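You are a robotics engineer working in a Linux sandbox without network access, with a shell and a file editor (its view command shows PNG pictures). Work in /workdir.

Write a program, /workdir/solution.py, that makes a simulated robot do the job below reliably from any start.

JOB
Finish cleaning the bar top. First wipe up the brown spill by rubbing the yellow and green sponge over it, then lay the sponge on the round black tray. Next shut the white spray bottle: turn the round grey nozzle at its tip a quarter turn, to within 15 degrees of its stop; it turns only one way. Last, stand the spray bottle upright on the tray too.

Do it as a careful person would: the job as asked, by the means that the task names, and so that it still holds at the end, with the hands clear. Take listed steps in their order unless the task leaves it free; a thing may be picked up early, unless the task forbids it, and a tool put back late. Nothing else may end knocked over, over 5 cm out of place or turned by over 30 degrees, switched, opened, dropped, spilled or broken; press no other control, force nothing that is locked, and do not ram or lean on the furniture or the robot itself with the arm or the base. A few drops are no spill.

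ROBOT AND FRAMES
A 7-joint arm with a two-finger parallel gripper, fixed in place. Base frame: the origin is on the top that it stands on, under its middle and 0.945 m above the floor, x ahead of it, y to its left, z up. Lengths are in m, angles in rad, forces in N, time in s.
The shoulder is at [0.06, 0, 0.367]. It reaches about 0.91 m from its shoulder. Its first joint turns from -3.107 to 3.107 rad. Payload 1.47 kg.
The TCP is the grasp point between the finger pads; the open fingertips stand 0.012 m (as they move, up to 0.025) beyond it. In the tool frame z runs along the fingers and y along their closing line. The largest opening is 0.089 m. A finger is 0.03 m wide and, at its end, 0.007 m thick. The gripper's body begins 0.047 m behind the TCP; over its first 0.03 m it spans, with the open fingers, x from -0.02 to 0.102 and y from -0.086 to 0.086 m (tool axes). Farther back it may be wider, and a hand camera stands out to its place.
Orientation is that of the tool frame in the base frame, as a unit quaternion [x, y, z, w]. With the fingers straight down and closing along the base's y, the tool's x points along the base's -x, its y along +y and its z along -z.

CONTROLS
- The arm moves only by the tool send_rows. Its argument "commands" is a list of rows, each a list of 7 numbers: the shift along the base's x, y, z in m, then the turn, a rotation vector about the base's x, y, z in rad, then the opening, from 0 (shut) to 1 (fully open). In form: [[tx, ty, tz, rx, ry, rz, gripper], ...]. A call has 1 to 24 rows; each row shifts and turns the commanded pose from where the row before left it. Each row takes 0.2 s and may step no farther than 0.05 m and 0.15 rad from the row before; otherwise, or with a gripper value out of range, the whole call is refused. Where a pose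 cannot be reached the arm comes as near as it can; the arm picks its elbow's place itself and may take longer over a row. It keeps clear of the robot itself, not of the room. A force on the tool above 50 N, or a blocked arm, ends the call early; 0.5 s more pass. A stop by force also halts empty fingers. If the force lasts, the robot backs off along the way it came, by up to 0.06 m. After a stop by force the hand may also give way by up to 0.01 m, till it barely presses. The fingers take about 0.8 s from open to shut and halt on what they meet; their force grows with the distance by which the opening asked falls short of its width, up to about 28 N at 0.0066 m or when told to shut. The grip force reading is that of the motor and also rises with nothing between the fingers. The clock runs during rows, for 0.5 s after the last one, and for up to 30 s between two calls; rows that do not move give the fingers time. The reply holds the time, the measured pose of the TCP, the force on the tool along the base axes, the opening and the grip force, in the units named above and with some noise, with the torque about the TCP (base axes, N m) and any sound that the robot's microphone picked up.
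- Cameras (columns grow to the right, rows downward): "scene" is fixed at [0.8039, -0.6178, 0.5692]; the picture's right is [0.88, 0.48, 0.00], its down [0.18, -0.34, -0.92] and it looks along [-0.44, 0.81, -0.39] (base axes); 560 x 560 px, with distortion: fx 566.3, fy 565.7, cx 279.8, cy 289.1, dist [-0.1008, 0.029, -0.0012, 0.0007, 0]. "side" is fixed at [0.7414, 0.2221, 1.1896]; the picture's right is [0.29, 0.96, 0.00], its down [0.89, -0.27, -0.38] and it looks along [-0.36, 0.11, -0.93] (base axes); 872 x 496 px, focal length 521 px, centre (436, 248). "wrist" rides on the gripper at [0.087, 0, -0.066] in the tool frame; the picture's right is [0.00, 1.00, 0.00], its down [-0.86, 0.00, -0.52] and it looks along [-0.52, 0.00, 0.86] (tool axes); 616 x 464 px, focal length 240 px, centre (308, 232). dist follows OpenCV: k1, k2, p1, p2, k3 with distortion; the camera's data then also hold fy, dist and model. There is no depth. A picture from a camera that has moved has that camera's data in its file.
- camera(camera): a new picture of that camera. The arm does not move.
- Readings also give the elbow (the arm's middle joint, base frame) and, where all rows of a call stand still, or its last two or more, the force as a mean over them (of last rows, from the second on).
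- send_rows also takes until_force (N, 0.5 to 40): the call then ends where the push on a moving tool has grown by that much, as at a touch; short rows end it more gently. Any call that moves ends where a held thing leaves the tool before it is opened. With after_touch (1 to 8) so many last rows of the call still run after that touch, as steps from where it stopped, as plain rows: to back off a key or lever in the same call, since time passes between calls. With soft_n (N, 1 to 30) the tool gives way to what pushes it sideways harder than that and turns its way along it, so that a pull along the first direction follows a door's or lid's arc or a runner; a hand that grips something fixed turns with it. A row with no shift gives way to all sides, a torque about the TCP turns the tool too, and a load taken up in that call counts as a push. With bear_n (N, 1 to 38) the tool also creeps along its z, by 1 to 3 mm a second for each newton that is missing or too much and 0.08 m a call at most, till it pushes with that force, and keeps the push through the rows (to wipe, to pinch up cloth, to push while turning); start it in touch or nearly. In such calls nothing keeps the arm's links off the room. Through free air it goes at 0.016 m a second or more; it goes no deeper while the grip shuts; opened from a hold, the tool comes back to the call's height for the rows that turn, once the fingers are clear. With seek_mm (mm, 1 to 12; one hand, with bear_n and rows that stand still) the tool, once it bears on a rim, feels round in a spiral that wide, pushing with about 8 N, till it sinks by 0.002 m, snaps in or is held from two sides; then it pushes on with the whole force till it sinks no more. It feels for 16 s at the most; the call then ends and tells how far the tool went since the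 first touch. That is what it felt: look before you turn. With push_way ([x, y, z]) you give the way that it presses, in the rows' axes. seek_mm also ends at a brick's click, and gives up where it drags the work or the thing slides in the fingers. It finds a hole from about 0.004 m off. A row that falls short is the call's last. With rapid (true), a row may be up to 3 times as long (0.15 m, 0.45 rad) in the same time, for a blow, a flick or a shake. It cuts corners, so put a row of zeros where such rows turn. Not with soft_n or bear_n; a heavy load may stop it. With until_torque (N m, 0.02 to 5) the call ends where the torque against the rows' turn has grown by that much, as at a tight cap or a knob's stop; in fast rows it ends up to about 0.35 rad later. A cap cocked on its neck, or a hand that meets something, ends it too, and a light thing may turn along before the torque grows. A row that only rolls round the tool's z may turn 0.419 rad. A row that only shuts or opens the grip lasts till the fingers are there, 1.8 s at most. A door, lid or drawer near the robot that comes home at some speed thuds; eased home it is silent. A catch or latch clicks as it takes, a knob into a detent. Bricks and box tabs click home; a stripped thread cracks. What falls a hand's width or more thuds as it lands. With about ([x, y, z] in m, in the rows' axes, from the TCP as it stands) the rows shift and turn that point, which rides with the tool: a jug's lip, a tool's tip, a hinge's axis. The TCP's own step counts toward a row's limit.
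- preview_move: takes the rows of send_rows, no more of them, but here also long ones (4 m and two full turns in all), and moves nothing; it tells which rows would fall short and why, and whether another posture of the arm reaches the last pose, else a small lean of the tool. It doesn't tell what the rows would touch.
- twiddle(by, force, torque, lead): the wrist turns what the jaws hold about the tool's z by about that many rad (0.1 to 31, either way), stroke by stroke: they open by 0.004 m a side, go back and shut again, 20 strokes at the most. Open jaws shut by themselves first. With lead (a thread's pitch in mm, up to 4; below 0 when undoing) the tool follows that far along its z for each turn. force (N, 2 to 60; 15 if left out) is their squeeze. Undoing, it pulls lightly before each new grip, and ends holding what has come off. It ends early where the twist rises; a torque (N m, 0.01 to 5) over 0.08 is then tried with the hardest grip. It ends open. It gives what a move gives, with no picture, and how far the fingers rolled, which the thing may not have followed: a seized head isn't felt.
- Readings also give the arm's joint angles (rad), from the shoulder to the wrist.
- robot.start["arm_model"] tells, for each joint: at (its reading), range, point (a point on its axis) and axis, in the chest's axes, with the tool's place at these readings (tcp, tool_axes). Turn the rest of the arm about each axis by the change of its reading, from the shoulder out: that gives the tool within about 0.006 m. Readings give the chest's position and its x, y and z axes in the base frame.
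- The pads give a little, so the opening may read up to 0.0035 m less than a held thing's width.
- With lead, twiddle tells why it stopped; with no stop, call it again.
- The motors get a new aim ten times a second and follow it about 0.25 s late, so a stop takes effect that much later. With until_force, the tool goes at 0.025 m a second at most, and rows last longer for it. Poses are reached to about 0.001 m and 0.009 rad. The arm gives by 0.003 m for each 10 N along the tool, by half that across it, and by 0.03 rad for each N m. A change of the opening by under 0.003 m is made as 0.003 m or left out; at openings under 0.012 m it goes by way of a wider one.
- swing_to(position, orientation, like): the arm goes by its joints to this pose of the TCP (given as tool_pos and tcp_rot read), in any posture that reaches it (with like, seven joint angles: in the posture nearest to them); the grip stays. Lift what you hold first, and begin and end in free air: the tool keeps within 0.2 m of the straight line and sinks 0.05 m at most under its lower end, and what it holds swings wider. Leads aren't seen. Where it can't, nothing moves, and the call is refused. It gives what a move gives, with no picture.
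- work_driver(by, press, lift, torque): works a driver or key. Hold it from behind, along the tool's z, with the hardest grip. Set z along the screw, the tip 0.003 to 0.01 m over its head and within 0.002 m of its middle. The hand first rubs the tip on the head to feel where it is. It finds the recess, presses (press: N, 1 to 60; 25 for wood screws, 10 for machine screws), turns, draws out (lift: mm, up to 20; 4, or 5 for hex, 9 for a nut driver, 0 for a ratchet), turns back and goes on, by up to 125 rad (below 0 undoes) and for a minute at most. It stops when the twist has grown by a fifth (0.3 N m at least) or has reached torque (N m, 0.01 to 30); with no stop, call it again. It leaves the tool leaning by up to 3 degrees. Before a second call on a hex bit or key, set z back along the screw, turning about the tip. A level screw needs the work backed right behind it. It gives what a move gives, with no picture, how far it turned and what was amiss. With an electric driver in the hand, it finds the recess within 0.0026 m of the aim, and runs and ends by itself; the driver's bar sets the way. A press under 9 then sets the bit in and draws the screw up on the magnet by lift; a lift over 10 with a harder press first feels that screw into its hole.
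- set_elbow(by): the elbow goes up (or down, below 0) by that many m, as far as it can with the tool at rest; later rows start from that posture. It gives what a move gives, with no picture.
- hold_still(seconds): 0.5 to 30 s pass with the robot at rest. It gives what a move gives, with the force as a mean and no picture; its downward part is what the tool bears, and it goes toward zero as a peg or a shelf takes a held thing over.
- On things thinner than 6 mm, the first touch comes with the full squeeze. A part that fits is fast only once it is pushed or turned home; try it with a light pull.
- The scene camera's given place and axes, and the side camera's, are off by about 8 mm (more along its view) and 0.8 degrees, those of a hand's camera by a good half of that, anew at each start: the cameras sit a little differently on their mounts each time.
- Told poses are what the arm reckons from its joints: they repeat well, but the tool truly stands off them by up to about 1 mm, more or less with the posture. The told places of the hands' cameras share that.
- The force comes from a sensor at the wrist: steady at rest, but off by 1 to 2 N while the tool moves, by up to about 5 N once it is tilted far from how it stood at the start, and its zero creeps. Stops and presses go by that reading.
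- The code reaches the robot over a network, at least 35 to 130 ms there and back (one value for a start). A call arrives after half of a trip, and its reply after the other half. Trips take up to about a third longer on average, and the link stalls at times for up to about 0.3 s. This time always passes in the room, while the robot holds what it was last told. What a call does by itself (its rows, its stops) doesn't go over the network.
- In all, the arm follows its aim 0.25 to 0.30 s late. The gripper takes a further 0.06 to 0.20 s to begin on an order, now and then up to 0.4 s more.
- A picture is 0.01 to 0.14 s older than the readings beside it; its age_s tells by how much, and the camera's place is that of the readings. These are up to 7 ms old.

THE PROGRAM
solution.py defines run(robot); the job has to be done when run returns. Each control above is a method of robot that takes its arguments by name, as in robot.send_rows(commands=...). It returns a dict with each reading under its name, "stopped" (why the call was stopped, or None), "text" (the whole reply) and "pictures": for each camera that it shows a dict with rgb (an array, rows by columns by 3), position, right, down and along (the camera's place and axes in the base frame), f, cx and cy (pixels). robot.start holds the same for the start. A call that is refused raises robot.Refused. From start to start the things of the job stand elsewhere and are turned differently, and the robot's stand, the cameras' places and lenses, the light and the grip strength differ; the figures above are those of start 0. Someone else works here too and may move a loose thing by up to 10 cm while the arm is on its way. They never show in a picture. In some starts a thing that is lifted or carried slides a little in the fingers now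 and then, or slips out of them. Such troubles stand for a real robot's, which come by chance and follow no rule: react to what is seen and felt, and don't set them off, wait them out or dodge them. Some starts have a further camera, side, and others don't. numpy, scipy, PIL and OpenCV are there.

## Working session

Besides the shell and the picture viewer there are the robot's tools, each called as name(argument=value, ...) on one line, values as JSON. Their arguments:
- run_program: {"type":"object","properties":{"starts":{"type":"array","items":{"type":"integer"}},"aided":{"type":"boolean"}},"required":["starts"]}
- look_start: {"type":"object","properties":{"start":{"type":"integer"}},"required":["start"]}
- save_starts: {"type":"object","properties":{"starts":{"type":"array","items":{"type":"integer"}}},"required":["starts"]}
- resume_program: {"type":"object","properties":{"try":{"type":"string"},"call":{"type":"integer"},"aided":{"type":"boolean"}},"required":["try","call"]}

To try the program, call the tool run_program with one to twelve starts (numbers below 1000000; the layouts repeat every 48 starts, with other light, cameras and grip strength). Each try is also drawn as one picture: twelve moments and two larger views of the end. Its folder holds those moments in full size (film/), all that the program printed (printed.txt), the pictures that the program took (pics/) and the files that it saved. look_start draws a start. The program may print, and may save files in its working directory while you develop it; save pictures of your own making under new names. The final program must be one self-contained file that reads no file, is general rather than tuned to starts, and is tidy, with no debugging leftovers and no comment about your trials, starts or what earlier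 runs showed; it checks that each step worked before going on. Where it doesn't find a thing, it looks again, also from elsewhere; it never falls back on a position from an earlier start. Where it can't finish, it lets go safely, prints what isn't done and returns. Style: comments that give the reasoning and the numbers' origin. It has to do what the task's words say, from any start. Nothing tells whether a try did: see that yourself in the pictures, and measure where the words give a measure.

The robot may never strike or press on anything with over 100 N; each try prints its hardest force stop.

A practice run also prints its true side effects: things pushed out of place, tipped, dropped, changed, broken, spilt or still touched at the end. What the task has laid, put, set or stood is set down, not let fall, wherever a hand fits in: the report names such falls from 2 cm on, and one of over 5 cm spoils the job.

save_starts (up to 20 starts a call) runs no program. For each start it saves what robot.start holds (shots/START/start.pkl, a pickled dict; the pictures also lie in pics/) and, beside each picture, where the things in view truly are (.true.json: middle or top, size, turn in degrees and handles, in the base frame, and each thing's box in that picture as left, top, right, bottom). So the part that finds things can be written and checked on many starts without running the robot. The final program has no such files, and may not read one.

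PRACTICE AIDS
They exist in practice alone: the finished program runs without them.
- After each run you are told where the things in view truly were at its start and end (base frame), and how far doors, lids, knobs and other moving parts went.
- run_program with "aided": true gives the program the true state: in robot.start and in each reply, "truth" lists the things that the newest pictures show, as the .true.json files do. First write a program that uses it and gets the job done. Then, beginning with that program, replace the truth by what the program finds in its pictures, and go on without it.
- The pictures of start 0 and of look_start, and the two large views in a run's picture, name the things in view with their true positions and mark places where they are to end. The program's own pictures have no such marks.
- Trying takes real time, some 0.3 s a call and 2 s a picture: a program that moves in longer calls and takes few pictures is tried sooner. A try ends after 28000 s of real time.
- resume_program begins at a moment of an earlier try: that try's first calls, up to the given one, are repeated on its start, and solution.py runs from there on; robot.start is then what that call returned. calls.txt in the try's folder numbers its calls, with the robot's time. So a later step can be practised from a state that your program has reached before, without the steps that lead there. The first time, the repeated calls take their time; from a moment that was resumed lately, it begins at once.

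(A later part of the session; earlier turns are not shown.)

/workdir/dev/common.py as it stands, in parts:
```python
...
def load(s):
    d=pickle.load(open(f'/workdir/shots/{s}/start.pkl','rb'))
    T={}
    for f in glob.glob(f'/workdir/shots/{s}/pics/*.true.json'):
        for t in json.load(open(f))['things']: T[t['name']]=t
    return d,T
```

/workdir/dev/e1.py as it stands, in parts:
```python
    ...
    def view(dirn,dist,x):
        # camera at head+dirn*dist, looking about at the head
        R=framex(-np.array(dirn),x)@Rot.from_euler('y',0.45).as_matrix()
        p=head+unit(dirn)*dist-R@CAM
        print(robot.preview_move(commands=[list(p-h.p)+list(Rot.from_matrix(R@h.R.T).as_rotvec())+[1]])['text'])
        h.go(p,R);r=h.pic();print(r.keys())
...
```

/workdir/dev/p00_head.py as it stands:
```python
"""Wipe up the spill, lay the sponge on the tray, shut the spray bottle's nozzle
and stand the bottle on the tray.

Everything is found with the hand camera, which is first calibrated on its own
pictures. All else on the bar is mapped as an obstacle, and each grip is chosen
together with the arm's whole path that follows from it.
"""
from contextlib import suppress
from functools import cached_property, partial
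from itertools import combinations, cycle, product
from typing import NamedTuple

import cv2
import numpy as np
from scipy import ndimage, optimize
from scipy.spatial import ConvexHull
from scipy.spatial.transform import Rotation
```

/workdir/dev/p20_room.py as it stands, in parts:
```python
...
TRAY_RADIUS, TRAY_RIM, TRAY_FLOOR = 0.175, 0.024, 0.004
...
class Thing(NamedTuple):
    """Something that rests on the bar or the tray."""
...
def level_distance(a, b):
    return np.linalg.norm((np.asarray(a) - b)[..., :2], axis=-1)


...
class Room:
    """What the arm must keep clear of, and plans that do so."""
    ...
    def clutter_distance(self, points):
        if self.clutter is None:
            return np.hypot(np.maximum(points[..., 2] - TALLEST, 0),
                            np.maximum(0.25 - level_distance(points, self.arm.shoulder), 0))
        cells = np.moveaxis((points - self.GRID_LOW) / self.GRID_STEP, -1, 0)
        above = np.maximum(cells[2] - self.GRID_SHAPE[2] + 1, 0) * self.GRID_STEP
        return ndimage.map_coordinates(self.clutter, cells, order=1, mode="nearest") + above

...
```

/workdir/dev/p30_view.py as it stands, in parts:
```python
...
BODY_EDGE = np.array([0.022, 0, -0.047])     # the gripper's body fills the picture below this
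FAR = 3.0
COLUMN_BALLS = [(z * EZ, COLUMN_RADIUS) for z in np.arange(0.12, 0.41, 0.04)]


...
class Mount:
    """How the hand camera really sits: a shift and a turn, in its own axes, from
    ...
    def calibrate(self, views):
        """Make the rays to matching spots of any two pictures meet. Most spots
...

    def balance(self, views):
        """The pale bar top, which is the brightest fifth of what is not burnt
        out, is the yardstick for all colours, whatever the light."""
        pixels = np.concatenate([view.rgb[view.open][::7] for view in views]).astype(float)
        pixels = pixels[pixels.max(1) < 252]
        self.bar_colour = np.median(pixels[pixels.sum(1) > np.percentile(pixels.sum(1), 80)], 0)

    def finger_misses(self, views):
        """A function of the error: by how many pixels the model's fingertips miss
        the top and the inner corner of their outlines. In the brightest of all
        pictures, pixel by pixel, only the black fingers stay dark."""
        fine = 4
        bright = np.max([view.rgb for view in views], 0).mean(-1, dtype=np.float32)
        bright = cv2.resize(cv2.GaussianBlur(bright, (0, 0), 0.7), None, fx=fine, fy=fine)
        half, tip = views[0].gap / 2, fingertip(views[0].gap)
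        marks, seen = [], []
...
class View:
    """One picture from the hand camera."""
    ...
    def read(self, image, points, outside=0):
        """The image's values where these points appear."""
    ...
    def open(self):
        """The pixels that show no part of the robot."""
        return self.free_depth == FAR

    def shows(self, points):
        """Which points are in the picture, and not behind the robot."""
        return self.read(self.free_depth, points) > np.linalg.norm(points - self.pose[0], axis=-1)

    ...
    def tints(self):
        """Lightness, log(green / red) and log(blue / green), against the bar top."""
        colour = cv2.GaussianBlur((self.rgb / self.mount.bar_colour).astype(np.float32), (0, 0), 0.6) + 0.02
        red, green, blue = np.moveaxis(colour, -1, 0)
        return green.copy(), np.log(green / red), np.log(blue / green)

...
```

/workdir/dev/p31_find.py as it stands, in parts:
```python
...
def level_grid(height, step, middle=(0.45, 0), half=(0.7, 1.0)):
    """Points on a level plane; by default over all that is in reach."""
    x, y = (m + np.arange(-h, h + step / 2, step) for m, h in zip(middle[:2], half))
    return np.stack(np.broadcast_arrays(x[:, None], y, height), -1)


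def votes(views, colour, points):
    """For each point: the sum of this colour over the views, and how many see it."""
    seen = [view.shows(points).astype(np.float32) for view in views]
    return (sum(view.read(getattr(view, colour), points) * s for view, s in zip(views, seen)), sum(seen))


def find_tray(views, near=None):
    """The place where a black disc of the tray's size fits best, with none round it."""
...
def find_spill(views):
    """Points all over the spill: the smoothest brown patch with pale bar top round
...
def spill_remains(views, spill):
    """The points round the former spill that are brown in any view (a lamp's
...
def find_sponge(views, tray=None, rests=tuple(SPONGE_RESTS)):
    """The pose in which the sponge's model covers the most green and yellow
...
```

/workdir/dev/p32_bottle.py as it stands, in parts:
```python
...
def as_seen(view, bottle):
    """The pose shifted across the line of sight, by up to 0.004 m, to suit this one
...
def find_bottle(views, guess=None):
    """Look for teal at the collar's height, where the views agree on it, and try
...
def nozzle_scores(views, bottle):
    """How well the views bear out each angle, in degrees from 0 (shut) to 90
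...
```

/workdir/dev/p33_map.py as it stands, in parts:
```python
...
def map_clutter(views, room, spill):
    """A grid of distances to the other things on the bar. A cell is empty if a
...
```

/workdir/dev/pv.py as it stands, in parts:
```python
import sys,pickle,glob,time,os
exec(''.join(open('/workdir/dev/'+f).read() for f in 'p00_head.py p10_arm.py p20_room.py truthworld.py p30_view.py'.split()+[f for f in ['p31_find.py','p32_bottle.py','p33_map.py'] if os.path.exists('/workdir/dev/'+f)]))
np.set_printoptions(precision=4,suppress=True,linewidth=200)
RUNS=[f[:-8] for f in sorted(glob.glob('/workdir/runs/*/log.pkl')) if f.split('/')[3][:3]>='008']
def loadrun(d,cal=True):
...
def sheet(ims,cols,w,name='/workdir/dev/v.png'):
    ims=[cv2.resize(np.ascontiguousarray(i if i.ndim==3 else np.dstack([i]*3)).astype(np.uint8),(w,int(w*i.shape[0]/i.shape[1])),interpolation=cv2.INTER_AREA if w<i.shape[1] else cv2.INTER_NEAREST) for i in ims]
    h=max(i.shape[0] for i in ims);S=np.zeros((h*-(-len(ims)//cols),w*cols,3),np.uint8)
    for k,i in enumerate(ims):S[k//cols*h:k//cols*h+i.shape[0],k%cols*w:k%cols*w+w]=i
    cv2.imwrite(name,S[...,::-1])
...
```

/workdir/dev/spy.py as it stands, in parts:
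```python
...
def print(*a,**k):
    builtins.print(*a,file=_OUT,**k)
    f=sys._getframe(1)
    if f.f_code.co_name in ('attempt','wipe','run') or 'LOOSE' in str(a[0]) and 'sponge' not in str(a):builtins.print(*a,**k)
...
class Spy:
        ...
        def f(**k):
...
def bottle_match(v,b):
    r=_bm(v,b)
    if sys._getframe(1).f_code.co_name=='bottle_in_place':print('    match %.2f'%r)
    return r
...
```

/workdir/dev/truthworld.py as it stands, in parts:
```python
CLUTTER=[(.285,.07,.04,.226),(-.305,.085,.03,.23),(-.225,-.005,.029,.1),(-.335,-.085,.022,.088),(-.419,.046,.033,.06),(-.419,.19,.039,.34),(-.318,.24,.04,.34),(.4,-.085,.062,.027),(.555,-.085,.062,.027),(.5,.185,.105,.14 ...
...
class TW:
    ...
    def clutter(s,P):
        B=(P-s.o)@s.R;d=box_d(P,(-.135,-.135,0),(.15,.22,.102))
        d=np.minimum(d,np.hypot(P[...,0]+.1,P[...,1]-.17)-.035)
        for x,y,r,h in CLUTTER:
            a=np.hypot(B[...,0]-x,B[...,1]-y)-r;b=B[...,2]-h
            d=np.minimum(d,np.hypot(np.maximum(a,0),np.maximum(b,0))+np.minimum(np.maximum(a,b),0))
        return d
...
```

View /workdir/dev/v.png

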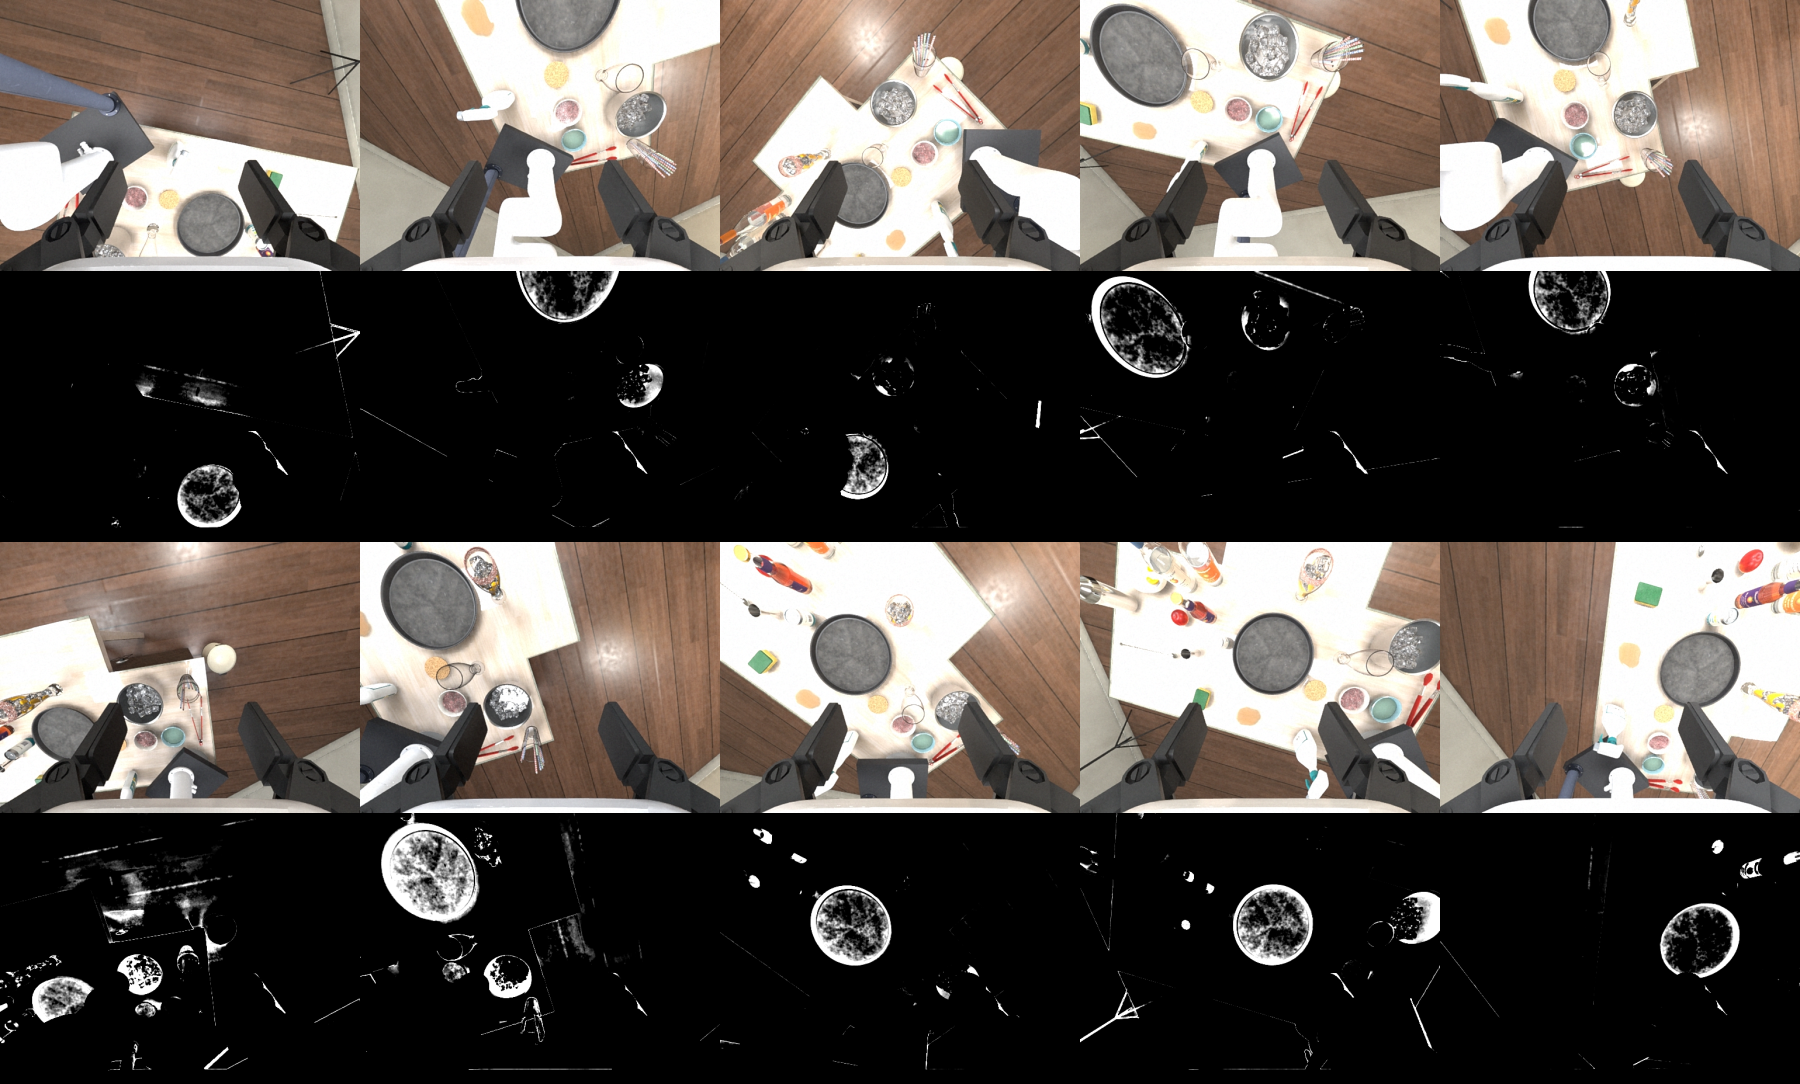

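```bash
cd /workdir/dev; cat common.py | head -40; cat > c38.py <<'E'
exec(open('pv.py').read())
import common
for d in RUNS:
    try:A,M,V=loadrun(d)
    except Exception as e:print(d,e);continue
    if len(V)<10:continue
    n=int(d.split('start')[1]);views=V[:10]
    px=np.concatenate([v.rgb[v.open][::7] for v in views]).astype(float)
    top=px[px.sum(1)>=np.percentile(px.sum(1),80)]
    S,T=common.load(n%48)[:2]
    tr=np.array(T['round tray']['centre'])
    g=level_grid(TRAY_FLOOR,.01,tr,(.09,.09))
    tc=np.array([np.median(v.read(v.rgb,g)[v.shows(g)],0) for v in views if v.shows(g).mean()>.7])
    print(d[-12:],M.bar_colour,'top',np.median(top,0),'burnt %.2f'%(top.max(1)>=252).mean(),'tray',np.median(tc,0).round(),tc[:,1].min().round(),tc[:,1].max().round())
E
OMP_NUM_THREADS=1 python c38.py; grep -n "find_" ../runs/017_start216/spy.txt | cut -c1-120
```

```text
import pickle, json, numpy as np, glob, os
def load(s):
    d=pickle.load(open(f'/workdir/shots/{s}/start.pkl','rb'))
    T={}
    for f in glob.glob(f'/workdir/shots/{s}/pics/*.true.json'):
        for t in json.load(open(f))['things']: T[t['name']]=t
    return d,T
s/008_start0 [199. 189. 170.] top [199. 188. 170.] burnt 0.00 tray [77. 77. 73.] 74.0 82.0
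s/008_start1 [213. 200. 179.] top [213. 200. 180.] burnt 0.01 tray [84. 83. 78.] 77.0 91.0
s/008_start2 [185. 189. 184.] top [185. 190. 184.] burnt 0.01 tray [73. 79. 82.] 66.0 89.0
s/008_start3 [199. 206. 207.] top [204. 212. 213.] burnt 0.13 tray [77. 85. 90.] 79.0 94.0
/009_start52 [233. 203. 180.] top [254. 227. 203.] burnt 0.69 tray [101.  93.  88.] 82.0 102.0
/009_start53 [228. 212. 183.] top [237. 220. 191.] burnt 0.21 tray [99. 95. 87.] 83.0 105.0
/009_start54 [220. 199. 174.] top [221. 200. 175.] burnt 0.03 tray [88. 84. 77.] 77.0 87.0
/009_start55 [218. 209. 196.] top [218. 209. 196.] burnt 0.01 tray [87. 87. 87.] 79.0 92.0
/009_start56 [223. 205. 188.] top [230. 213. 196.] burnt 0.17 tray [89. 87. 84.] 81.0 98.0
/009_start57 [234. 209. 183.] top [239. 215. 188.] burnt 0.19 tray [93. 88. 81.] 80.0 97.0
/009_start61 [223. 217. 198.] top [230. 226. 207.] burnt 0.17 tray [90. 92. 89.] 84.0 102.0
/009_start64 [222. 210. 182.] top [226. 213. 186.] burnt 0.10 tray [94. 90. 81.] 83.0 102.0
/009_start67 [207. 195. 183.] top [207. 196. 183.] burnt 0.02 tray [77. 78. 77.] 71.0 85.0
/009_start70 [201. 195. 187.] top [202. 196. 188.] burnt 0.02 tray [79. 82. 83.] 70.0 90.0
/009_start83 [222. 179. 149.] top [254. 215. 180.] burnt 0.61 tray [101.  87.  76.] 77.0 97.0
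/009_start86 [230. 211. 192.] top [240. 223. 205.] burnt 0.27 tray [98. 94. 91.] 80.0 102.0
010_start100 [225. 218. 213.] top [228. 222. 216.] burnt 0.10 tray [ 93.  96. 100.] 83.0 104.0
010_start105 [221. 205. 182.] top [222. 206. 183.] burnt 0.03 tray [88. 86. 80.] 75.0 89.0
014_start110 [232. 212. 191.] top [237. 218. 198.] burnt 0.18 tray [98. 94. 90.] 78.0 97.0
014_start113 [232. 212. 188.] top [238. 219. 195.] burnt 0.18 tray [95. 91. 85.] 82.0 95.0
014_start148 [232. 204. 175.] top [243. 217. 187.] burnt 0.34 tray [100.  92.  82.] 85.0 95.0
015_start200 [171. 164. 159.] top [170. 164. 159.] burnt 0.00 tray [64. 65. 67.] 53.0 70.0
015_start201 [218. 192. 169.] top [220. 194. 171.] burnt 0.07 tray [84. 78. 72.] 70.0 90.0
015_start202 [236. 220. 197.] top [249. 237. 215.] burnt 0.42 tray [98. 95. 89.] 89.0 107.0
015_start203 [234. 211. 184.] top [254. 240. 211.] burnt 0.71 tray [103.  98.  91.] 94.0 107.0
015_start205 [202. 202. 195.] top [203. 203. 197.] burnt 0.04 tray [80. 84. 86.] 79.0 97.0
015_start208 [219. 208. 189.] top [225. 215. 197.] burnt 0.16 tray [92. 93. 89.] 80.0 99.0
015_start212 [226. 207. 180.] top [227. 207. 181.] burnt 0.02 tray [92. 87. 79.] 85.0 91.0
016_start211 [203. 189. 173.] top [202. 188. 173.] burnt 0.00 tray [80. 77. 75.] 68.0 82.0
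017_start213 [222. 209. 189.] top [225. 213. 193.] burnt 0.08 tray [89. 89. 85.] 84.0 97.0
017_start214 [204. 191. 171.] top [204. 192. 171.] burnt 0.00 tray [82. 81. 76.] 70.0 90.0
017_start215 [212. 204. 194.] top [214. 205. 196.] burnt 0.05 tray [81. 83. 84.] 74.0 94.0
017_start216 [210. 195. 179.] top [255. 255. 255.] burnt 1.00 tray [133. 131. 128.] 120.0 141.0
017_start217 [228. 214. 197.] top [234. 220. 203.] burnt 0.18 tray [92. 91. 89.] 80.0 98.0
017_start219 [227. 206. 180.] top [229. 210. 183.] burnt 0.08 tray [89. 84. 76.] 79.0 99.0
017_start220 [211. 199. 187.] top [211. 199. 187.] burnt 0.00 tray [84. 84. 82.] 77.0 87.0
017_start221 [228. 195. 170.] top [250. 217. 191.] burnt 0.46 tray [96. 87. 80.] 81.0 94.0
017_start222 [227. 201. 174.] top [235. 209. 182.] burnt 0.22 tray [88. 82. 75.] 73.0 93.0
017_start223 [220. 199. 176.] top [220. 200. 177.] burnt 0.03 tray [90. 85. 79.] 78.0 89.0
28:    find_tray None
29:    find_bottle (array([0.214, 0.275, 0.   ]), 300.6, 'flat')
30:    find_sponge (array([0.62 , 0.603, 0.   ]), 129.8, 'flat')
31:    find_spill (710, array([0.429, 0.451, 0.   ]))
59:    find_tray None
60:    find_bottle (array([0.214, 0.274, 0.   ]), 300.5, 'flat')
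61:    find_sponge (array([0.62 , 0.603, 0.   ]), 129.7, 'flat')
88:    find_tray None
89:    find_bottle (array([0.213, 0.274, 0.   ]), 300.6, 'flat')
90:    find_sponge (array([0.619, 0.604, 0.   ]), 129.7, 'flat')
118:    find_tray None
119:    find_bottle (array([0.214, 0.275, 0.   ]), 300.6, 'flat')
120:    find_sponge (array([0.62 , 0.603, 0.   ]), -50.4, 'flat')
149:    find_tray None
150:    find_bottle (array([0.214, 0.275, 0.   ]), 299.8, 'flat')
151:    find_sponge (array([0.619, 0.604, 0.   ]), 129.8, 'flat')
```

save_starts(starts=[1000,1001,1002,1003,1004,1005,1006,1007,1008,1009,1010,1011,1012,1013,1014,1015,1016,1017,1018,1019])

```text
shots/1000: start.pkl, pics/000_scene.true.json, pics/000_wrist.true.json, pics/000_side.true.json
shots/1001: start.pkl, pics/000_scene.true.json, pics/000_wrist.true.json, pics/000_side.true.json
shots/1002: start.pkl, pics/000_scene.true.json, pics/000_wrist.true.json, pics/000_side.true.json
shots/1003: start.pkl, pics/000_scene.true.json, pics/000_wrist.true.json, pics/000_side.true.json
shots/1004: start.pkl, pics/000_scene.true.json, pics/000_wrist.true.json, pics/000_side.true.json
shots/1005: start.pkl, pics/000_scene.true.json, pics/000_wrist.true.json, pics/000_side.true.json
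shots/1006: start.pkl, pics/000_scene.true.json, pics/000_wrist.true.json, pics/000_side.true.json
shots/1007: start.pkl, pics/000_scene.true.json, pics/000_wrist.true.json, pics/000_side.true.json
shots/1008: start.pkl, pics/000_scene.true.json, pics/000_wrist.true.json, pics/000_side.true.json
shots/1009: start.pkl, pics/000_scene.true.json, pics/000_wrist.true.json, pics/000_side.true.json
shots/1010: start.pkl, pics/000_scene.true.json, pics/000_wrist.true.json, pics/000_side.true.json
shots/1011: start.pkl, pics/000_scene.true.json, pics/000_wrist.true.json, pics/000_side.true.json
shots/1012: start.pkl, pics/000_scene.true.json, pics/000_wrist.true.json, pics/000_side.true.json
shots/1013: start.pkl, pics/000_scene.true.json, pics/000_wrist.true.json, pics/000_side.true.json
shots/1014: start.pkl, pics/000_scene.true.json, pics/000_wrist.true.json, pics/000_side.true.json
shots/1015: start.pkl, pics/000_scene.true.json, pics/000_wrist.true.json, pics/000_side.true.json
shots/1016: start.pkl, pics/000_scene.true.json, pics/000_wrist.true.json, pics/000_side.true.json
shots/1017: start.pkl, pics/000_scene.true.json, pics/000_wrist.true.json, pics/000_side.true.json
shots/1018: start.pkl, pics/000_scene.true.json, pics/000_wrist.true.json, pics/000_side.true.json
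shots/1019: start.pkl, pics/000_scene.true.json, pics/000_wrist.true.json, pics/000_side.true.json
```

```bash
df -h /workdir | tail -1; ls /workdir/shots | wc -l; du -sh /workdir/shots /workdir/runs
```

```text
/dev/vda        252G  3.5G   78G   5% /
80
354M	/workdir/shots
1.6G	/workdir/runs
```

```bash
cd /workdir/dev; cat > c39.py <<'E'
import common,glob,numpy as np,cv2
exec(open('pv.py').read())
rows=[]
for n in sorted(int(f.split('/')[-1]) for f in glob.glob('/workdir/shots/*')):
    d,T=common.load(n);I=d['pictures']['wrist']['rgb']
    px=I[:400].reshape(-1,3).astype(float)
    top=px[px.sum(1)>=np.percentile(px.sum(1),90)]
    rows.append((n,np.median(top,0),(top.max(1)>=252).mean(),np.median(I[330:350,170:190].reshape(-1,3),0),np.median(I[452:,250:350].reshape(-1,3),0),I))
rows.sort(key=lambda r:r[1].sum())
for r in rows[:6]+rows[-8:]:print(*r[:5])
sheet([r[5] for r in rows[:4]+rows[-4:]],4,440)
E
OMP_NUM_THREADS=1 python c39.py
```

```text
1010 [140. 134. 127.] 0.0 [19. 18. 16.] [5. 3. 2.]
22 [170. 163. 157.] 0.0 [24. 22. 21.] [6. 4. 3.]
35 [208. 185. 162.] 0.0 [43. 39. 34.] [125. 113. 101.]
49 [182. 192. 189.] 0.0 [32. 32. 31.] [44.  45.5 41.5]
1018 [216. 196. 171.] 0.0001592039800995025 [38. 32. 26.] [16. 10.  5.]
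0 [207. 200. 184.] 0.00012076808502073185 [42. 41. 37.] [104. 103.  97.]
1006 [255. 252. 235.] 0.8362398807845665 [49. 46. 40.] [22. 16.  9.]
1000 [255. 253. 236.] 0.9630564571062227 [51.  47.  41.5] [158. 154. 145.]
1013 [255. 249. 241.] 0.9782238587322326 [56. 54. 52.] [124. 118. 106.]
11 [244. 250. 252.] 0.5361184343946461 [30. 32. 33.] [132. 138. 138.]
14 [253. 253. 245.] 0.6395433274164919 [54. 53. 49.] [152. 154. 148.]
33 [255. 255. 241.] 0.9974596774193548 [51.  44.  38.5] [157. 142. 126.]
27 [255. 255. 244.] 0.9955328396651641 [35. 32. 28.] [152. 145. 134.]
25 [255. 255. 255.] 1.0 [59. 55. 49.] [25. 18. 11.]
```

View /workdir/dev/v.png

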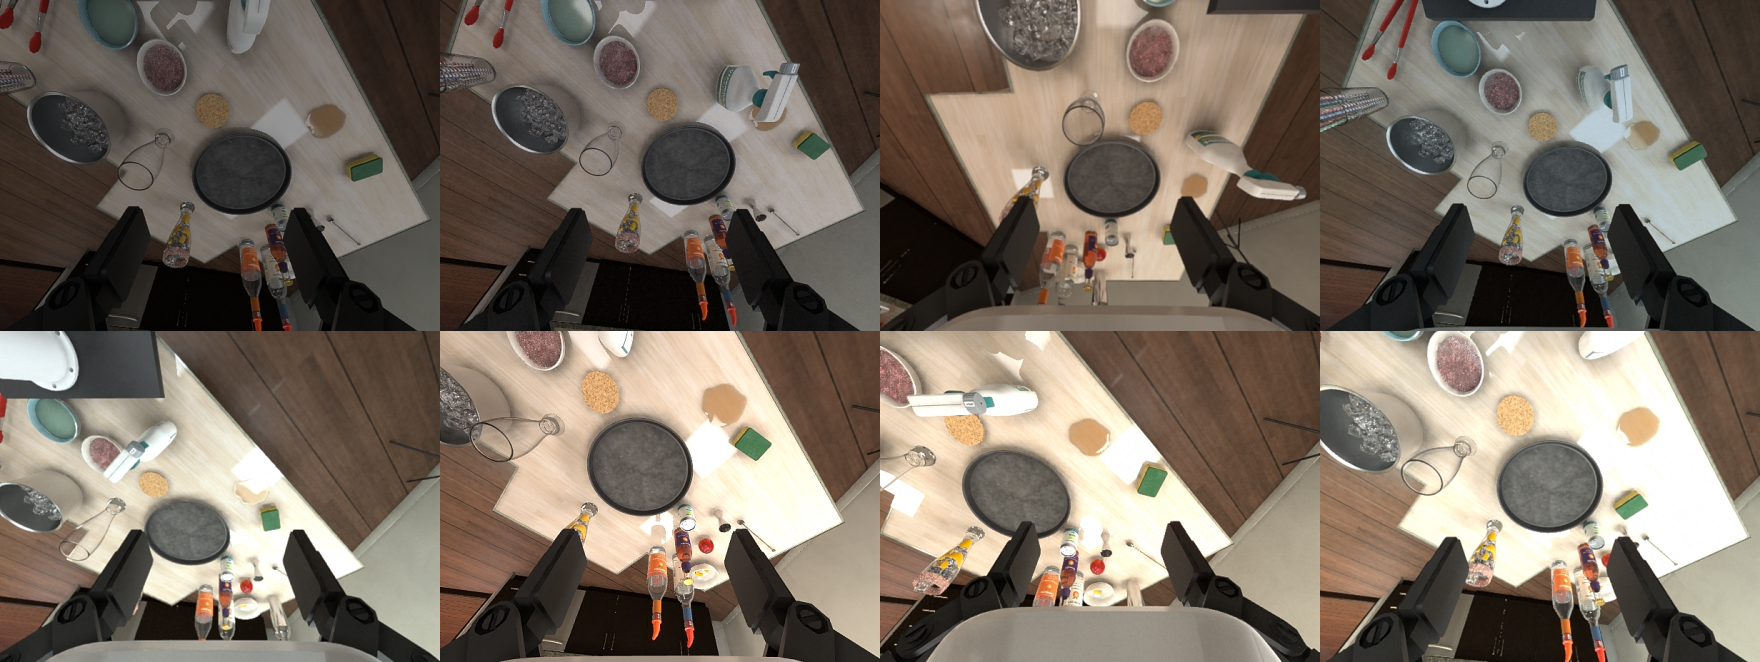

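```bash
cd /workdir/dev; cat > c40.py <<'E'
exec(open('pv.py').read())
import common
for run in ('017_start216','015_start203','009_start83','015_start200'):
    A,M,V=loadrun(run);n=int(run.split('start')[1]);S,T=common.load(n%48)
    print(run,M.bar_colour)
    for name,h,r in (('spill',0,.015),('coaster',.004,.02),('sponge',.032,.015),('round tray',.004,.08)):
        k=[t for t in T if name in t][0];g=level_grid(h,.003,T[k]['centre'],(r,r))
        print('  ',k,[tuple(int(x) for x in np.median(v.read(v.rgb,g)[v.shows(g)],0)) for v in V[:10] if v.shows(g).mean()>.7])
    px=np.concatenate([v.rgb[v.open][::7] for v in V[:10]]).astype(float)
    print('   pct',np.percentile(px[:,1],[10,20,30,40,50,60,70,80,90]))
E
OMP_NUM_THREADS=1 python c40.py
```

```text
017_start216 [210. 195. 179.]Traceback (most recent call last):
  File "/workdir/dev/c40.py", line 7, in <module>
    k=[t for t in T if name in t][0];g=level_grid(h,.003,T[k]['centre'],(r,r))
      ~~~~~~~~~~~~~~~~~~~~~~~~~~~^^^
IndexError: list index out of range
```

```bash
cd /workdir/dev; python -c "
import common
S,T=common.load(24);print(list(T))"; cat truthworld.py | head -40
```

```text
['sponge', 'round tray', 'spray bottle nozzle', 'spray bottle', 'spray bottle trigger']
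CLUTTER=[(.285,.07,.04,.226),(-.305,.085,.03,.23),(-.225,-.005,.029,.1),(-.335,-.085,.022,.088),(-.419,.046,.033,.06),(-.419,.19,.039,.34),(-.318,.24,.04,.34),(.4,-.085,.062,.027),(.555,-.085,.062,.027),(.5,.185,.105,.14),(.66,.2,.04,.25),(.04,.27,.04,.25),(-.66,.05,.04,.25),(-.57,.17,.08,.05)]
def box_d(P,lo,hi):
    d=np.maximum(np.array(lo)-P,P-np.array(hi));return np.linalg.norm(np.maximum(d,0),axis=-1)+np.minimum(d.max(-1),0)
BOX=[((-.052,-.029,0),(.052,.029,.115)),((-.036,-.024,0),(.036,.024,.15)),((-.02,-.018,0),(.02,.018,.228)),((-.061,-.012,.238),(.042,.012,.271)),((-.05,-.006,.198),(.042,.006,.24))]
class TW:
    def __init__(s,T):
        tr=T['round tray'];s.R=turn(EZ,np.radians(tr['yaw']));s.o=np.array(tr['centre'])*[1,1,0]
        b=T['spray bottle'];s.by=np.radians(b['yaw']);s.b=np.array(b['centre'])*[1,1,0]+.002*heading(s.by)
        sp=T['sponge'];c=np.array(sp['corners']);e1=c[1]-c[0];e2=c[2]-c[1];e=e1 if np.linalg.norm(e1[:2])>np.linalg.norm(e2[:2]) else e2
        s.sy=np.arctan2(e[1],e[0]);s.s=np.array(sp['centre'])*[1,1,0];s.spill=s.o+s.R@[-.02,-.315,0]
    def clutter(s,P):
        B=(P-s.o)@s.R;d=box_d(P,(-.135,-.135,0),(.15,.22,.102))
        d=np.minimum(d,np.hypot(P[...,0]+.1,P[...,1]-.17)-.035)
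        for x,y,r,h in CLUTTER:
            a=np.hypot(B[...,0]-x,B[...,1]-y)-r;b=B[...,2]-h
            d=np.minimum(d,np.hypot(np.maximum(a,0),np.maximum(b,0))+np.minimum(np.maximum(a,b),0))
        return d
    def bottle(s,P):
        B=(P-s.b)@turn(EZ,s.by);return np.min([box_d(B,*b) for b in BOX],0)
```

```bash
cd /workdir/dev; cat > c40.py <<'E'
exec(open('pv.py').read())
import common
for run in ('017_start216','015_start203','009_start83','015_start200'):
    A,M,V=loadrun(run);n=int(run.split('start')[1]);S,T=common.load(n%48);W=TW(T)
    print(run,M.bar_colour)
    for k,c,h,r in (('spill',W.spill,0,.015),('sponge',W.s,.032,.015),('round tray',W.o,.004,.08),('bar',W.o+W.R@[.12,-.24,0],0,.02)):
        g=level_grid(h,.003,c,(r,r))
        print('  ',k,[tuple(int(x) for x in np.median(v.read(v.rgb,g)[v.shows(g)],0)) for v in V[:10] if v.shows(g).mean()>.7])
    px=np.concatenate([v.rgb[v.open][::7] for v in V[:10]]).astype(float)
    print('   pct',np.percentile(px[:,1],[10,20,30,40,50,60,70,80,90]))
E
OMP_NUM_THREADS=1 python c40.py
```

```text
017_start216 [210. 195. 179.]
   spill [(254, 254, 253), (254, 212, 155), (254, 205, 151), (254, 210, 154), (254, 211, 155), (254, 206, 151), (253, 199, 146), (254, 219, 161)]
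   sponge [(116, 177, 133), (137, 191, 153), (121, 181, 137), (100, 164, 117), (109, 183, 128)]
   round tray [(134, 133, 130), (139, 137, 134), (137, 135, 132), (123, 123, 121), (121, 120, 119), (131, 129, 126), (131, 129, 127), (144, 141, 138)]
   bar [(254, 254, 254), (254, 254, 254), (254, 254, 254), (254, 254, 254), (254, 254, 254), (254, 254, 253), (254, 254, 254), (254, 254, 254)]
   pct [ 83.  93. 104. 118. 138. 176. 232. 253. 255.]
015_start203 [234. 211. 184.]
   spill [(254, 236, 197), (209, 160, 110), (229, 175, 120), (205, 157, 107), (197, 150, 103), (204, 157, 108), (213, 164, 113), (205, 157, 108), (213, 163, 112)]
   sponge [(100, 139, 103), (95, 139, 99), (80, 128, 86), (76, 127, 82)]
   round tray [(111, 107, 98), (105, 101, 93), (110, 106, 98), (100, 96, 88), (98, 94, 87), (99, 95, 88), (103, 98, 91), (102, 98, 90), (109, 104, 96)]
   bar [(254, 238, 211), (250, 228, 202), (254, 244, 216), (243, 221, 196), (234, 213, 188), (239, 217, 192), (243, 222, 196), (254, 239, 215)]
   pct [ 64.  72.  81.  92. 107. 142. 186. 219. 240.]
009_start83 [222. 179. 149.]
   spill [(198, 136, 88), (219, 150, 98), (254, 216, 183), (214, 148, 97), (251, 209, 177), (205, 141, 92), (210, 145, 94), (211, 145, 94), (187, 128, 82), (206, 142, 92)]
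   sponge [(87, 117, 76), (107, 134, 93), (85, 124, 77), (85, 123, 76), (75, 110, 67), (102, 129, 88)]
   round tray [(95, 81, 70), (97, 82, 72), (106, 91, 79), (100, 86, 75), (113, 96, 84), (108, 92, 81), (90, 77, 67), (102, 87, 76)]
   bar [(232, 189, 158), (250, 204, 172), (221, 197, 181), (238, 199, 171), (211, 188, 172), (250, 206, 174), (254, 237, 211), (208, 169, 141)]
   pct [ 49.  54.  60.  68.  83. 107. 147. 182. 215.]
015_start200 [171. 164. 159.]
   spill [(127, 102, 77), (148, 118, 89), (144, 115, 86), (136, 109, 82), (109, 86, 64), (132, 105, 79), (127, 101, 76)]
   sponge [(63, 105, 80), (53, 90, 67), (37, 71, 50), (56, 89, 70)]
   round tray [(61, 62, 64), (69, 70, 72), (67, 69, 71), (51, 52, 54), (64, 65, 67), (59, 60, 62), (65, 67, 69), (59, 61, 63)]
   bar [(158, 152, 149), (177, 171, 167), (174, 168, 165), (170, 164, 160), (134, 130, 128), (159, 153, 150), (167, 161, 158)]
   pct [ 38.  44.  51.  60.  70.  94. 126. 147. 164.]
```

```bash
cd /workdir/dev; python - <<'E'
s=open('p30_view.py').read()
old=s[s.index('    def balance(self, views):'):s.index('    def finger_misses')]
new='''    def balance(self, views):
        """The pale bar top, which is the brightest fifth of the pictures, is the
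        yardstick for all colours, whatever the light. Where it is burnt out, its
        hue is taken from the brightest pixels that are not."""
        def brightest(pixels):
            return np.median(pixels[pixels.sum(1) >= np.percentile(pixels.sum(1), 80)], 0)

        pixels = np.concatenate([view.rgb[view.open][::7] for view in views]).astype(float)
        hue = brightest(pixels[pixels.max(1) < BURNT])
        self.bar_colour = hue * (brightest(pixels) / hue).max()

'''
s=s.replace(old,new)
s=s.replace('FAR = 3.0\n','FAR = 3.0\nBURNT = 249                                  # from here on, allowing for grain, a channel is clipped\n')
old=s[s.index('        colour = cv2.GaussianBlur((self.rgb / self.mount'):s.index('        return green.copy()')]
new='''        colour = (self.rgb / self.mount.bar_colour).astype(np.float32)
        # A burnt-out channel is brighter than it reads; it gets the brightest one's value.
        colour = np.where(self.rgb < BURNT, colour, colour.max(-1, keepdims=True))
        red, green, blue = np.moveaxis(cv2.GaussianBlur(colour, (0, 0), 0.6) + 0.02, -1, 0)
'''
s=s.replace(old,new)
open('p30_view.py','w').write(s)
E
cat > c41.py <<'E'
# exposure test: python c41.py "runs" "gains"
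exec(open('pv.py').read())
import common,json
def truthof(n):
    S,T=common.load(n%48);return TW(T)
def regain(V,M,k):
    out=[]
    for v in V:
        pic=dict(v.e['pic'],rgb=np.clip(v.rgb*np.array(k),0,255).astype(np.uint8));w=View(pic,M,v.tool,v.gap,v.robot_balls);w.who=v.who;w.e=v.e;out.append(w)
    return out
def test(run,target,domap=True):
    A,M0,V0=loadrun(run);n=int(run.split('start')[1]);W=truthof(n)
    k=1 if target is None else np.array(target)/(M0.bar_colour[1] if np.ndim(target)==0 else M0.bar_colour)
    M=Mount();V=regain(V0,M,k);S=V[:10];t=time.time()
    ok=M.calibrate(S)
    tr=find_tray(S);b=find_bottle(S);sp=find_sponge(S,tr);spl=find_spill(S)
    f=lambda t,p:'None' if t is None else '%.0f'%(1000*level_distance(t.place,p))
    out='%s g%s bar %s cal %s %.1fmm tray %s bottle %s sponge %s spill %s'%(run,target,M.bar_colour.round(),ok,1000*abs(M.error-M0.error)[:3].max(),f(tr,W.o),f(b,W.b),f(sp,W.s),None if spl is None else (len(spl),round(1000*level_distance(spl.mean(0),W.spill))))
    B=Thing(W.b,W.by)
    st=[v for v in V if v.who.startswith('look_from<study')]
    ms=[];nz=[]
    for i in range(0,min(len(st),4)-1,2):
        fb=find_bottle(st[i:i+2],B)
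        if fb is None:ms.append(None);continue
        ms.append([round(float(bottle_match([v],as_seen(v,fb))),2) for v in st[i:i+2]]);sc=nozzle_scores(st[i:i+2],fb);nz.append((int(sc.argmax()),round(float(sc.max()),1)));B=fb
    ip=[round(float(bottle_match([v],as_seen(v,B))),2) for v in V if v.who.startswith('bottle_in')][:3]
    lp=[v for v in V if v.who.startswith('look_past')][:2]
    out+=' | study %s noz %s inplace %s'%(ms,nz,ip)
    if lp and spl is not None:
        l,s=spill_remains(lp,spl);out+=' left %d seen %.2f'%(len(l),s)
    if domap and tr and b and sp and spl is not None:
        R=Room(A);R.tray,R.bottle,R.sponge=tr,b,sp
        c=map_clutter(V[:14],R,spl);P=Room.GRID_LOW+.01*np.argwhere(c==0);d=W.clutter(P)
        tops=np.array([W.o+W.R@[x,y,h-.02] for x,y,r,h in CLUTTER if h>.05]);R.clutter=c
        out+=' map %d ghost %d miss %s'%(len(P),((d>.05)&(level_distance(P,W.o)<.55)).sum(),(1000*R.clutter_distance(tops)).round().astype(int))
    print(out,'%.0fs'%(time.time()-t),flush=True)
if __name__=='__main__' and len(sys.argv)>2:
    for run in sys.argv[1].split():
        for g in eval(sys.argv[2]):test(run,g)
E
(OMP_NUM_THREADS=1 python c41.py "017_start216" "[None]"; OMP_NUM_THREADS=1 python c41.py "017_start214 017_start213" "[None,125,320,370]") > o0.txt 2>&1 &
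OMP_NUM_THREADS=1 python c41.py "017_start220 017_start223" "[None,125,320,370]" > o1.txt 2>&1; wait; cat o0.txt o1.txt
```

```text
017_start216 gNone bar [301. 279. 255.] cal True 0.0mm tray 2 bottle 1 sponge 0 spill (717, 3) | study [] noz [] inplace [] map 63019 ghost 1925 miss [ 0  0 15  0  0 24  0  0  9  0 58] 20s
017_start214 gNone bar [205. 192. 172.] cal True 0.0mm tray 2 bottle 0 sponge 2 spill (908, 8) | study [[0.72, 0.76], [0.76, 0.77]] noz [(89, 1.8), (2, 1.9)] inplace [0.69, 0.71, 0.66] left 0 seen 0.97 map 62936 ghost 4691 miss [ 0  0  0  0  0  0  0  0  9  0 95] 23s
017_start214 g125 bar [133. 124. 111.] cal True 0.3mm tray 2 bottle 1 sponge 2 spill (912, 10) | study [[0.73, 0.77], [0.75, 0.76]] noz [(90, 1.7), (1, 1.8)] inplace [0.69, 0.72, 0.66] left 0 seen 0.97 map 62638 ghost 4269 miss [ 0  0  0  0  0  0  0  0  9  0 99] 21s
017_start214 g320 bar [308. 289. 255.] cal True 0.3mm tray 2 bottle 1 sponge 3 spill (506, 5) | study [[0.63, 0.67], [0.66, 0.62]] noz [(87, 0.7), (1, -0.2)] inplace [0.6, 0.64, 0.57] left 0 seen 0.97 map 61280 ghost 4428 miss [ 0  0  0  0  0  0  0  0  9  0 99] 21s
017_start214 g370 bar [321. 286. 255.] cal True 0.5mm tray 4 bottle 1 sponge 3 spill None | study [[0.58, 0.6], [0.6, 0.59]] noz [(87, -0.1), (63, -1.0)] inplace [0.56, 0.61, 0.52] 13s
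017_start213 gNone bar [227. 214. 193.] cal True 0.0mm tray 3 bottle 1 sponge 1 spill (909, 8) | study [[0.77, 0.71], [0.79, 0.7]] noz [(87, 1.6), (89, 1.7)] inplace [0.7, 0.75, 0.68] left 0 seen 0.58 map 79382 ghost 8368 miss [ 0  0  0  0  0  0  0  0  4  0 10] 19s
017_start213 g125 bar [131. 124. 112.] cal True 0.4mm tray 3 bottle 1 sponge 1 spill (917, 9) | study [[0.76, 0.7], [0.8, 0.7]] noz [(86, 1.6), (86, 1.8)] inplace [0.71, 0.75, 0.68] left 0 seen 0.57 map 82955 ghost 9256 miss [ 0  0  0  0  0  0  0  0 12  0 10] 17s
017_start213 g320 bar [301. 287. 255.] cal True 0.2mm tray 3 bottle 1 sponge 1 spill None | study [[0.78, 0.69], [0.81, 0.66]] noz [(82, 0.7), (81, 0.8)] inplace [0.64, 0.74, 0.66] 7s
017_start213 g370 bar [307. 287. 255.] cal True 0.5mm tray 3 bottle 0 sponge 1 spill None | study [[0.76, 0.63], [0.79, 0.59]] noz [(81, 0.4), (82, 0.3)] inplace [0.54, 0.69, 0.67] 8s
017_start220 gNone bar [211. 199. 187.] cal True 0.0mm tray 4 bottle 2 sponge 1 spill (1015, 10) | study [[0.7, 0.69], [0.73, 0.71]] noz [(90, 0.7), (3, 1.7)] inplace [0.75, 0.75, 0.64] left 0 seen 1.00 map 61248 ghost 5147 miss [ 0  0  0  0  0  0  0  0  4  0 32] 22s
017_start220 g125 bar [133. 125. 118.] cal True 0.2mm tray 4 bottle 1 sponge 1 spill (1012, 11) | study [[0.7, 0.69], [0.73, 0.71]] noz [(90, 0.7), (4, 1.6)] inplace [0.74, 0.75, 0.64] left 0 seen 1.00 map 66355 ghost 5685 miss [ 0  0  0  2  0  0  0  0  9  0 32] 20s
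017_start220 g320 bar [294. 274. 255.] cal True 0.5mm tray 4 bottle 1 sponge 1 spill (789, 4) | study [[0.68, 0.64], [0.69, 0.62]] noz [(90, 0.5), (5, 0.9)] inplace [0.71, 0.72, 0.63] left 0 seen 1.00 map 51176 ghost 5252 miss [ 0  0  0  0  0  0  0  0  4  0 32] 21s
017_start220 g370 bar [300. 273. 255.] cal True 0.7mm tray 4 bottle 2 sponge 1 spill None | study [[0.61, 0.6], [0.61, 0.56]] noz [(90, 0.1), (2, -0.3)] inplace [0.68, 0.7, 0.59] 11s
017_start223 gNone bar [220. 200. 177.] cal True 0.0mm tray 2 bottle 1 sponge 1 spill (943, 8) | study [[0.78, 0.78], [0.8, 0.77]] noz [(88, 2.0), (2, 2.3)] inplace [0.8, 0.75, 0.77] left 0 seen 0.97 map 75542 ghost 7089 miss [ 0  0  0  0  0  0  0  0  4  0 26] 20s
017_start223 g125 bar [137. 124. 110.] cal True 0.4mm tray 2 bottle 1 sponge 1 spill (943, 9) | study [[0.78, 0.78], [0.79, 0.77]] noz [(89, 1.9), (1, 2.1)] inplace [0.8, 0.75, 0.76] left 0 seen 0.97 map 78142 ghost 7622 miss [ 0  0  0  0  0  0  0  0  4  0 26] 19s
017_start223 g320 bar [334. 291. 255.] cal True 0.1mm tray 2 bottle 1 sponge 1 spill None | study [[0.73, 0.74], [0.75, 0.68]] noz [(89, 0.8), (1, -0.2)] inplace [0.74, 0.7, 0.76] 11s
017_start223 g370 bar [351. 290. 255.] cal True 0.2mm tray 2 bottle 1 sponge 2 spill None | study [[0.67, 0.69], [0.7, 0.63]] noz [(88, 0.5), (46, -0.8)] inplace [0.73, 0.68, 0.72] 11s
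```

```bash
cd /workdir/dev; cat > c42.py <<'E'
exec(open('c41.py').read().split("if __name__")[0])
def sp(run,target):
    A,M0,V0=loadrun(run);n=int(run.split('start')[1]);W=truthof(n)
    k=1 if target is None else target/M0.bar_colour[1]
    M=Mount();views=regain(V0[:10],M,k);M.error=M0.error;M.balance(views)
    step=.003;grid=level_grid(0,step)
    brown, seen = votes(views, "brown", grid)
    patches, _ = ndimage.label(ndimage.binary_opening(brown > np.maximum(0.4 * seen, 1.3), iterations=2))
    grains = [abs(cv2.GaussianBlur(view.tints[0], (0, 0), 0.7) / cv2.GaussianBlur(view.tints[0], (0, 0), 2) - 1) for view in views]
    out=''
    for k in 1 + np.nonzero(np.bincount(patches.ravel())[1:] * step ** 2 > 0.0025)[0]:
        patch = ndimage.binary_fill_holes(patches == k)
        inner = grid[ndimage.binary_erosion(patch, iterations=4)]
        ring = grid[abs(ndimage.distance_transform_edt(~patch) * step - 0.025) < 0.008]
        s=[]
        for view, grain in zip(views, grains):
            pale = ring[view.read((view.tints[0] > 0.8) & view.open, ring) > 0.99]
            if len(inner) and view.read(view.brown * view.open, inner).mean() > 0.85 and len(pale) > len(ring) / 2:
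                s.append((np.median(view.read(grain, inner)),np.median(view.read(grain, pale))))
        if len(s):
            s=np.array(s);out+=' [%s n%d v%d in %.1f ring %.1f]'%('SPILL' if level_distance(grid[patch].mean(0),W.spill)<.03 else 'other',patch.sum(),len(s),*(1000*np.median(s,0)))
    print(run[-8:],target,out,flush=True)
for run in RUNS[int(sys.argv[1])::2]:
    run=run.split('/')[-1]
    try:
        sp(run,None)
        if run[:3]=='017' and '216' not in run:sp(run,320)
    except Exception as e:print(run,e)
E
OMP_NUM_THREADS=1 python c42.py 0 > o0.txt 2>&1 & OMP_NUM_THREADS=1 python c42.py 1 > o1.txt 2>&1; wait; cat o0.txt o1.txt
```

```text
8_start0 None  [other n919 v9 in 19.3 ring 7.6] [SPILL n918 v7 in 3.3 ring 5.1]
8_start2 None  [other n899 v7 in 10.4 ring 6.3] [SPILL n892 v7 in 4.2 ring 4.4]
_start52 None  [SPILL n895 v7 in 2.8 ring 4.8] [other n899 v3 in 14.3 ring 5.6]
_start54 None  [other n890 v8 in 10.5 ring 6.7] [SPILL n880 v7 in 5.3 ring 5.2]
_start56 None  [other n908 v9 in 21.0 ring 7.8] [SPILL n915 v7 in 3.8 ring 5.4]
_start61 None  [other n898 v7 in 14.8 ring 6.9] [SPILL n898 v7 in 3.1 ring 5.2]
_start67 None  [other n903 v6 in 16.7 ring 7.3] [SPILL n905 v7 in 4.6 ring 5.6]
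_start83 None  [other n887 v8 in 10.8 ring 6.5] [SPILL n872 v7 in 2.4 ring 3.6]
start100 None  [SPILL n903 v5 in 2.7 ring 4.4] [other n892 v3 in 16.6 ring 5.7]
start110 None  [other n893 v7 in 15.0 ring 7.3] [SPILL n988 v7 in 3.7 ring 5.9]
start148 None  [SPILL n910 v6 in 2.9 ring 4.2] [other n900 v3 in 13.4 ring 5.6]
start201 None  [SPILL n926 v7 in 3.3 ring 4.8] [other n924 v5 in 15.9 ring 5.7]
start203 None  [other n889 v7 in 16.1 ring 7.1] [SPILL n888 v6 in 3.5 ring 5.3]
start208 None  [other n899 v9 in 14.5 ring 7.1] [SPILL n975 v7 in 3.3 ring 5.7]
start211 None  [other n911 v9 in 10.3 ring 6.6] [SPILL n911 v7 in 3.0 ring 3.9]
start214 None  [other n911 v7 in 16.8 ring 7.5] [SPILL n903 v7 in 5.0 ring 5.5]
start214 320  [SPILL n510 v3 in 4.7 ring 9.7]
start216 None  [SPILL n688 v6 in 3.4 ring 4.6]
start219 None  [other n908 v9 in 9.0 ring 6.1] [SPILL n906 v6 in 3.4 ring 4.4]
start219 320  [SPILL n335 v3 in 2.8 ring 10.8]
start221 None  [other n897 v9 in 15.2 ring 6.6] [SPILL n887 v6 in 2.7 ring 4.5]
start221 320 
start223 None  [other n918 v9 in 19.4 ring 7.7] [SPILL n943 v7 in 3.2 ring 4.7]
start223 320 
8_start1 None  [other n919 v8 in 16.0 ring 7.9] [SPILL n943 v7 in 5.5 ring 4.9]
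8_start3 None  [other n893 v8 in 16.6 ring 7.0] [SPILL n907 v6 in 2.9 ring 4.8]
_start53 None  [SPILL n924 v7 in 3.9 ring 4.7] [other n923 v7 in 12.9 ring 6.2]
_start55 None  [SPILL n927 v6 in 3.5 ring 3.9] [other n902 v3 in 15.4 ring 5.4]
_start57 None  [SPILL n899 v7 in 3.1 ring 4.4] [other n901 v5 in 11.7 ring 4.8]
_start64 None  [other n924 v8 in 13.5 ring 6.2] [SPILL n1039 v7 in 3.3 ring 4.3]
_start70 None  [other n889 v7 in 9.9 ring 7.3] [SPILL n856 v7 in 5.2 ring 5.4]
_start86 None  [other n896 v7 in 16.3 ring 7.0] [SPILL n907 v6 in 2.6 ring 4.4]
start105 None  [SPILL n913 v6 in 2.4 ring 4.6] [other n908 v7 in 14.8 ring 5.3]
start113 None  [other n910 v8 in 16.8 ring 6.9] [SPILL n1007 v7 in 4.4 ring 6.0]
start200 None  [other n900 v7 in 13.3 ring 6.6] [SPILL n906 v7 in 3.8 ring 5.0]
start202 None  [other n889 v6 in 12.2 ring 6.4] [SPILL n921 v7 in 2.8 ring 4.2]
start205 None  [other n913 v9 in 19.9 ring 7.7] [SPILL n924 v7 in 2.9 ring 4.4]
start212 None  [other n898 v8 in 13.1 ring 7.9] [SPILL n1005 v7 in 5.0 ring 5.2]
start213 None  [other n894 v9 in 16.6 ring 6.8] [SPILL n909 v6 in 3.1 ring 4.6]
start213 320  [SPILL n738 v4 in 3.0 ring 0.7]
start215 None  [SPILL n1007 v7 in 2.8 ring 6.2] [other n912 v5 in 21.0 ring 6.4]
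start215 320  [SPILL n945 v4 in 2.8 ring 0.3]
start217 None  [other n892 v8 in 19.8 ring 7.7] [SPILL n913 v7 in 3.2 ring 5.0]
start217 320  [SPILL n772 v4 in 3.0 ring 2.7]
start220 None  [other n885 v9 in 15.1 ring 7.3] [SPILL n996 v6 in 3.4 ring 5.0]
start220 320  [SPILL n802 v3 in 3.2 ring 1.5]
start222 None  [SPILL n1022 v8 in 2.6 ring 5.6] [other n914 v8 in 17.7 ring 6.5]
start222 320  [SPILL n560 v2 in 2.6 ring 14.2]
```

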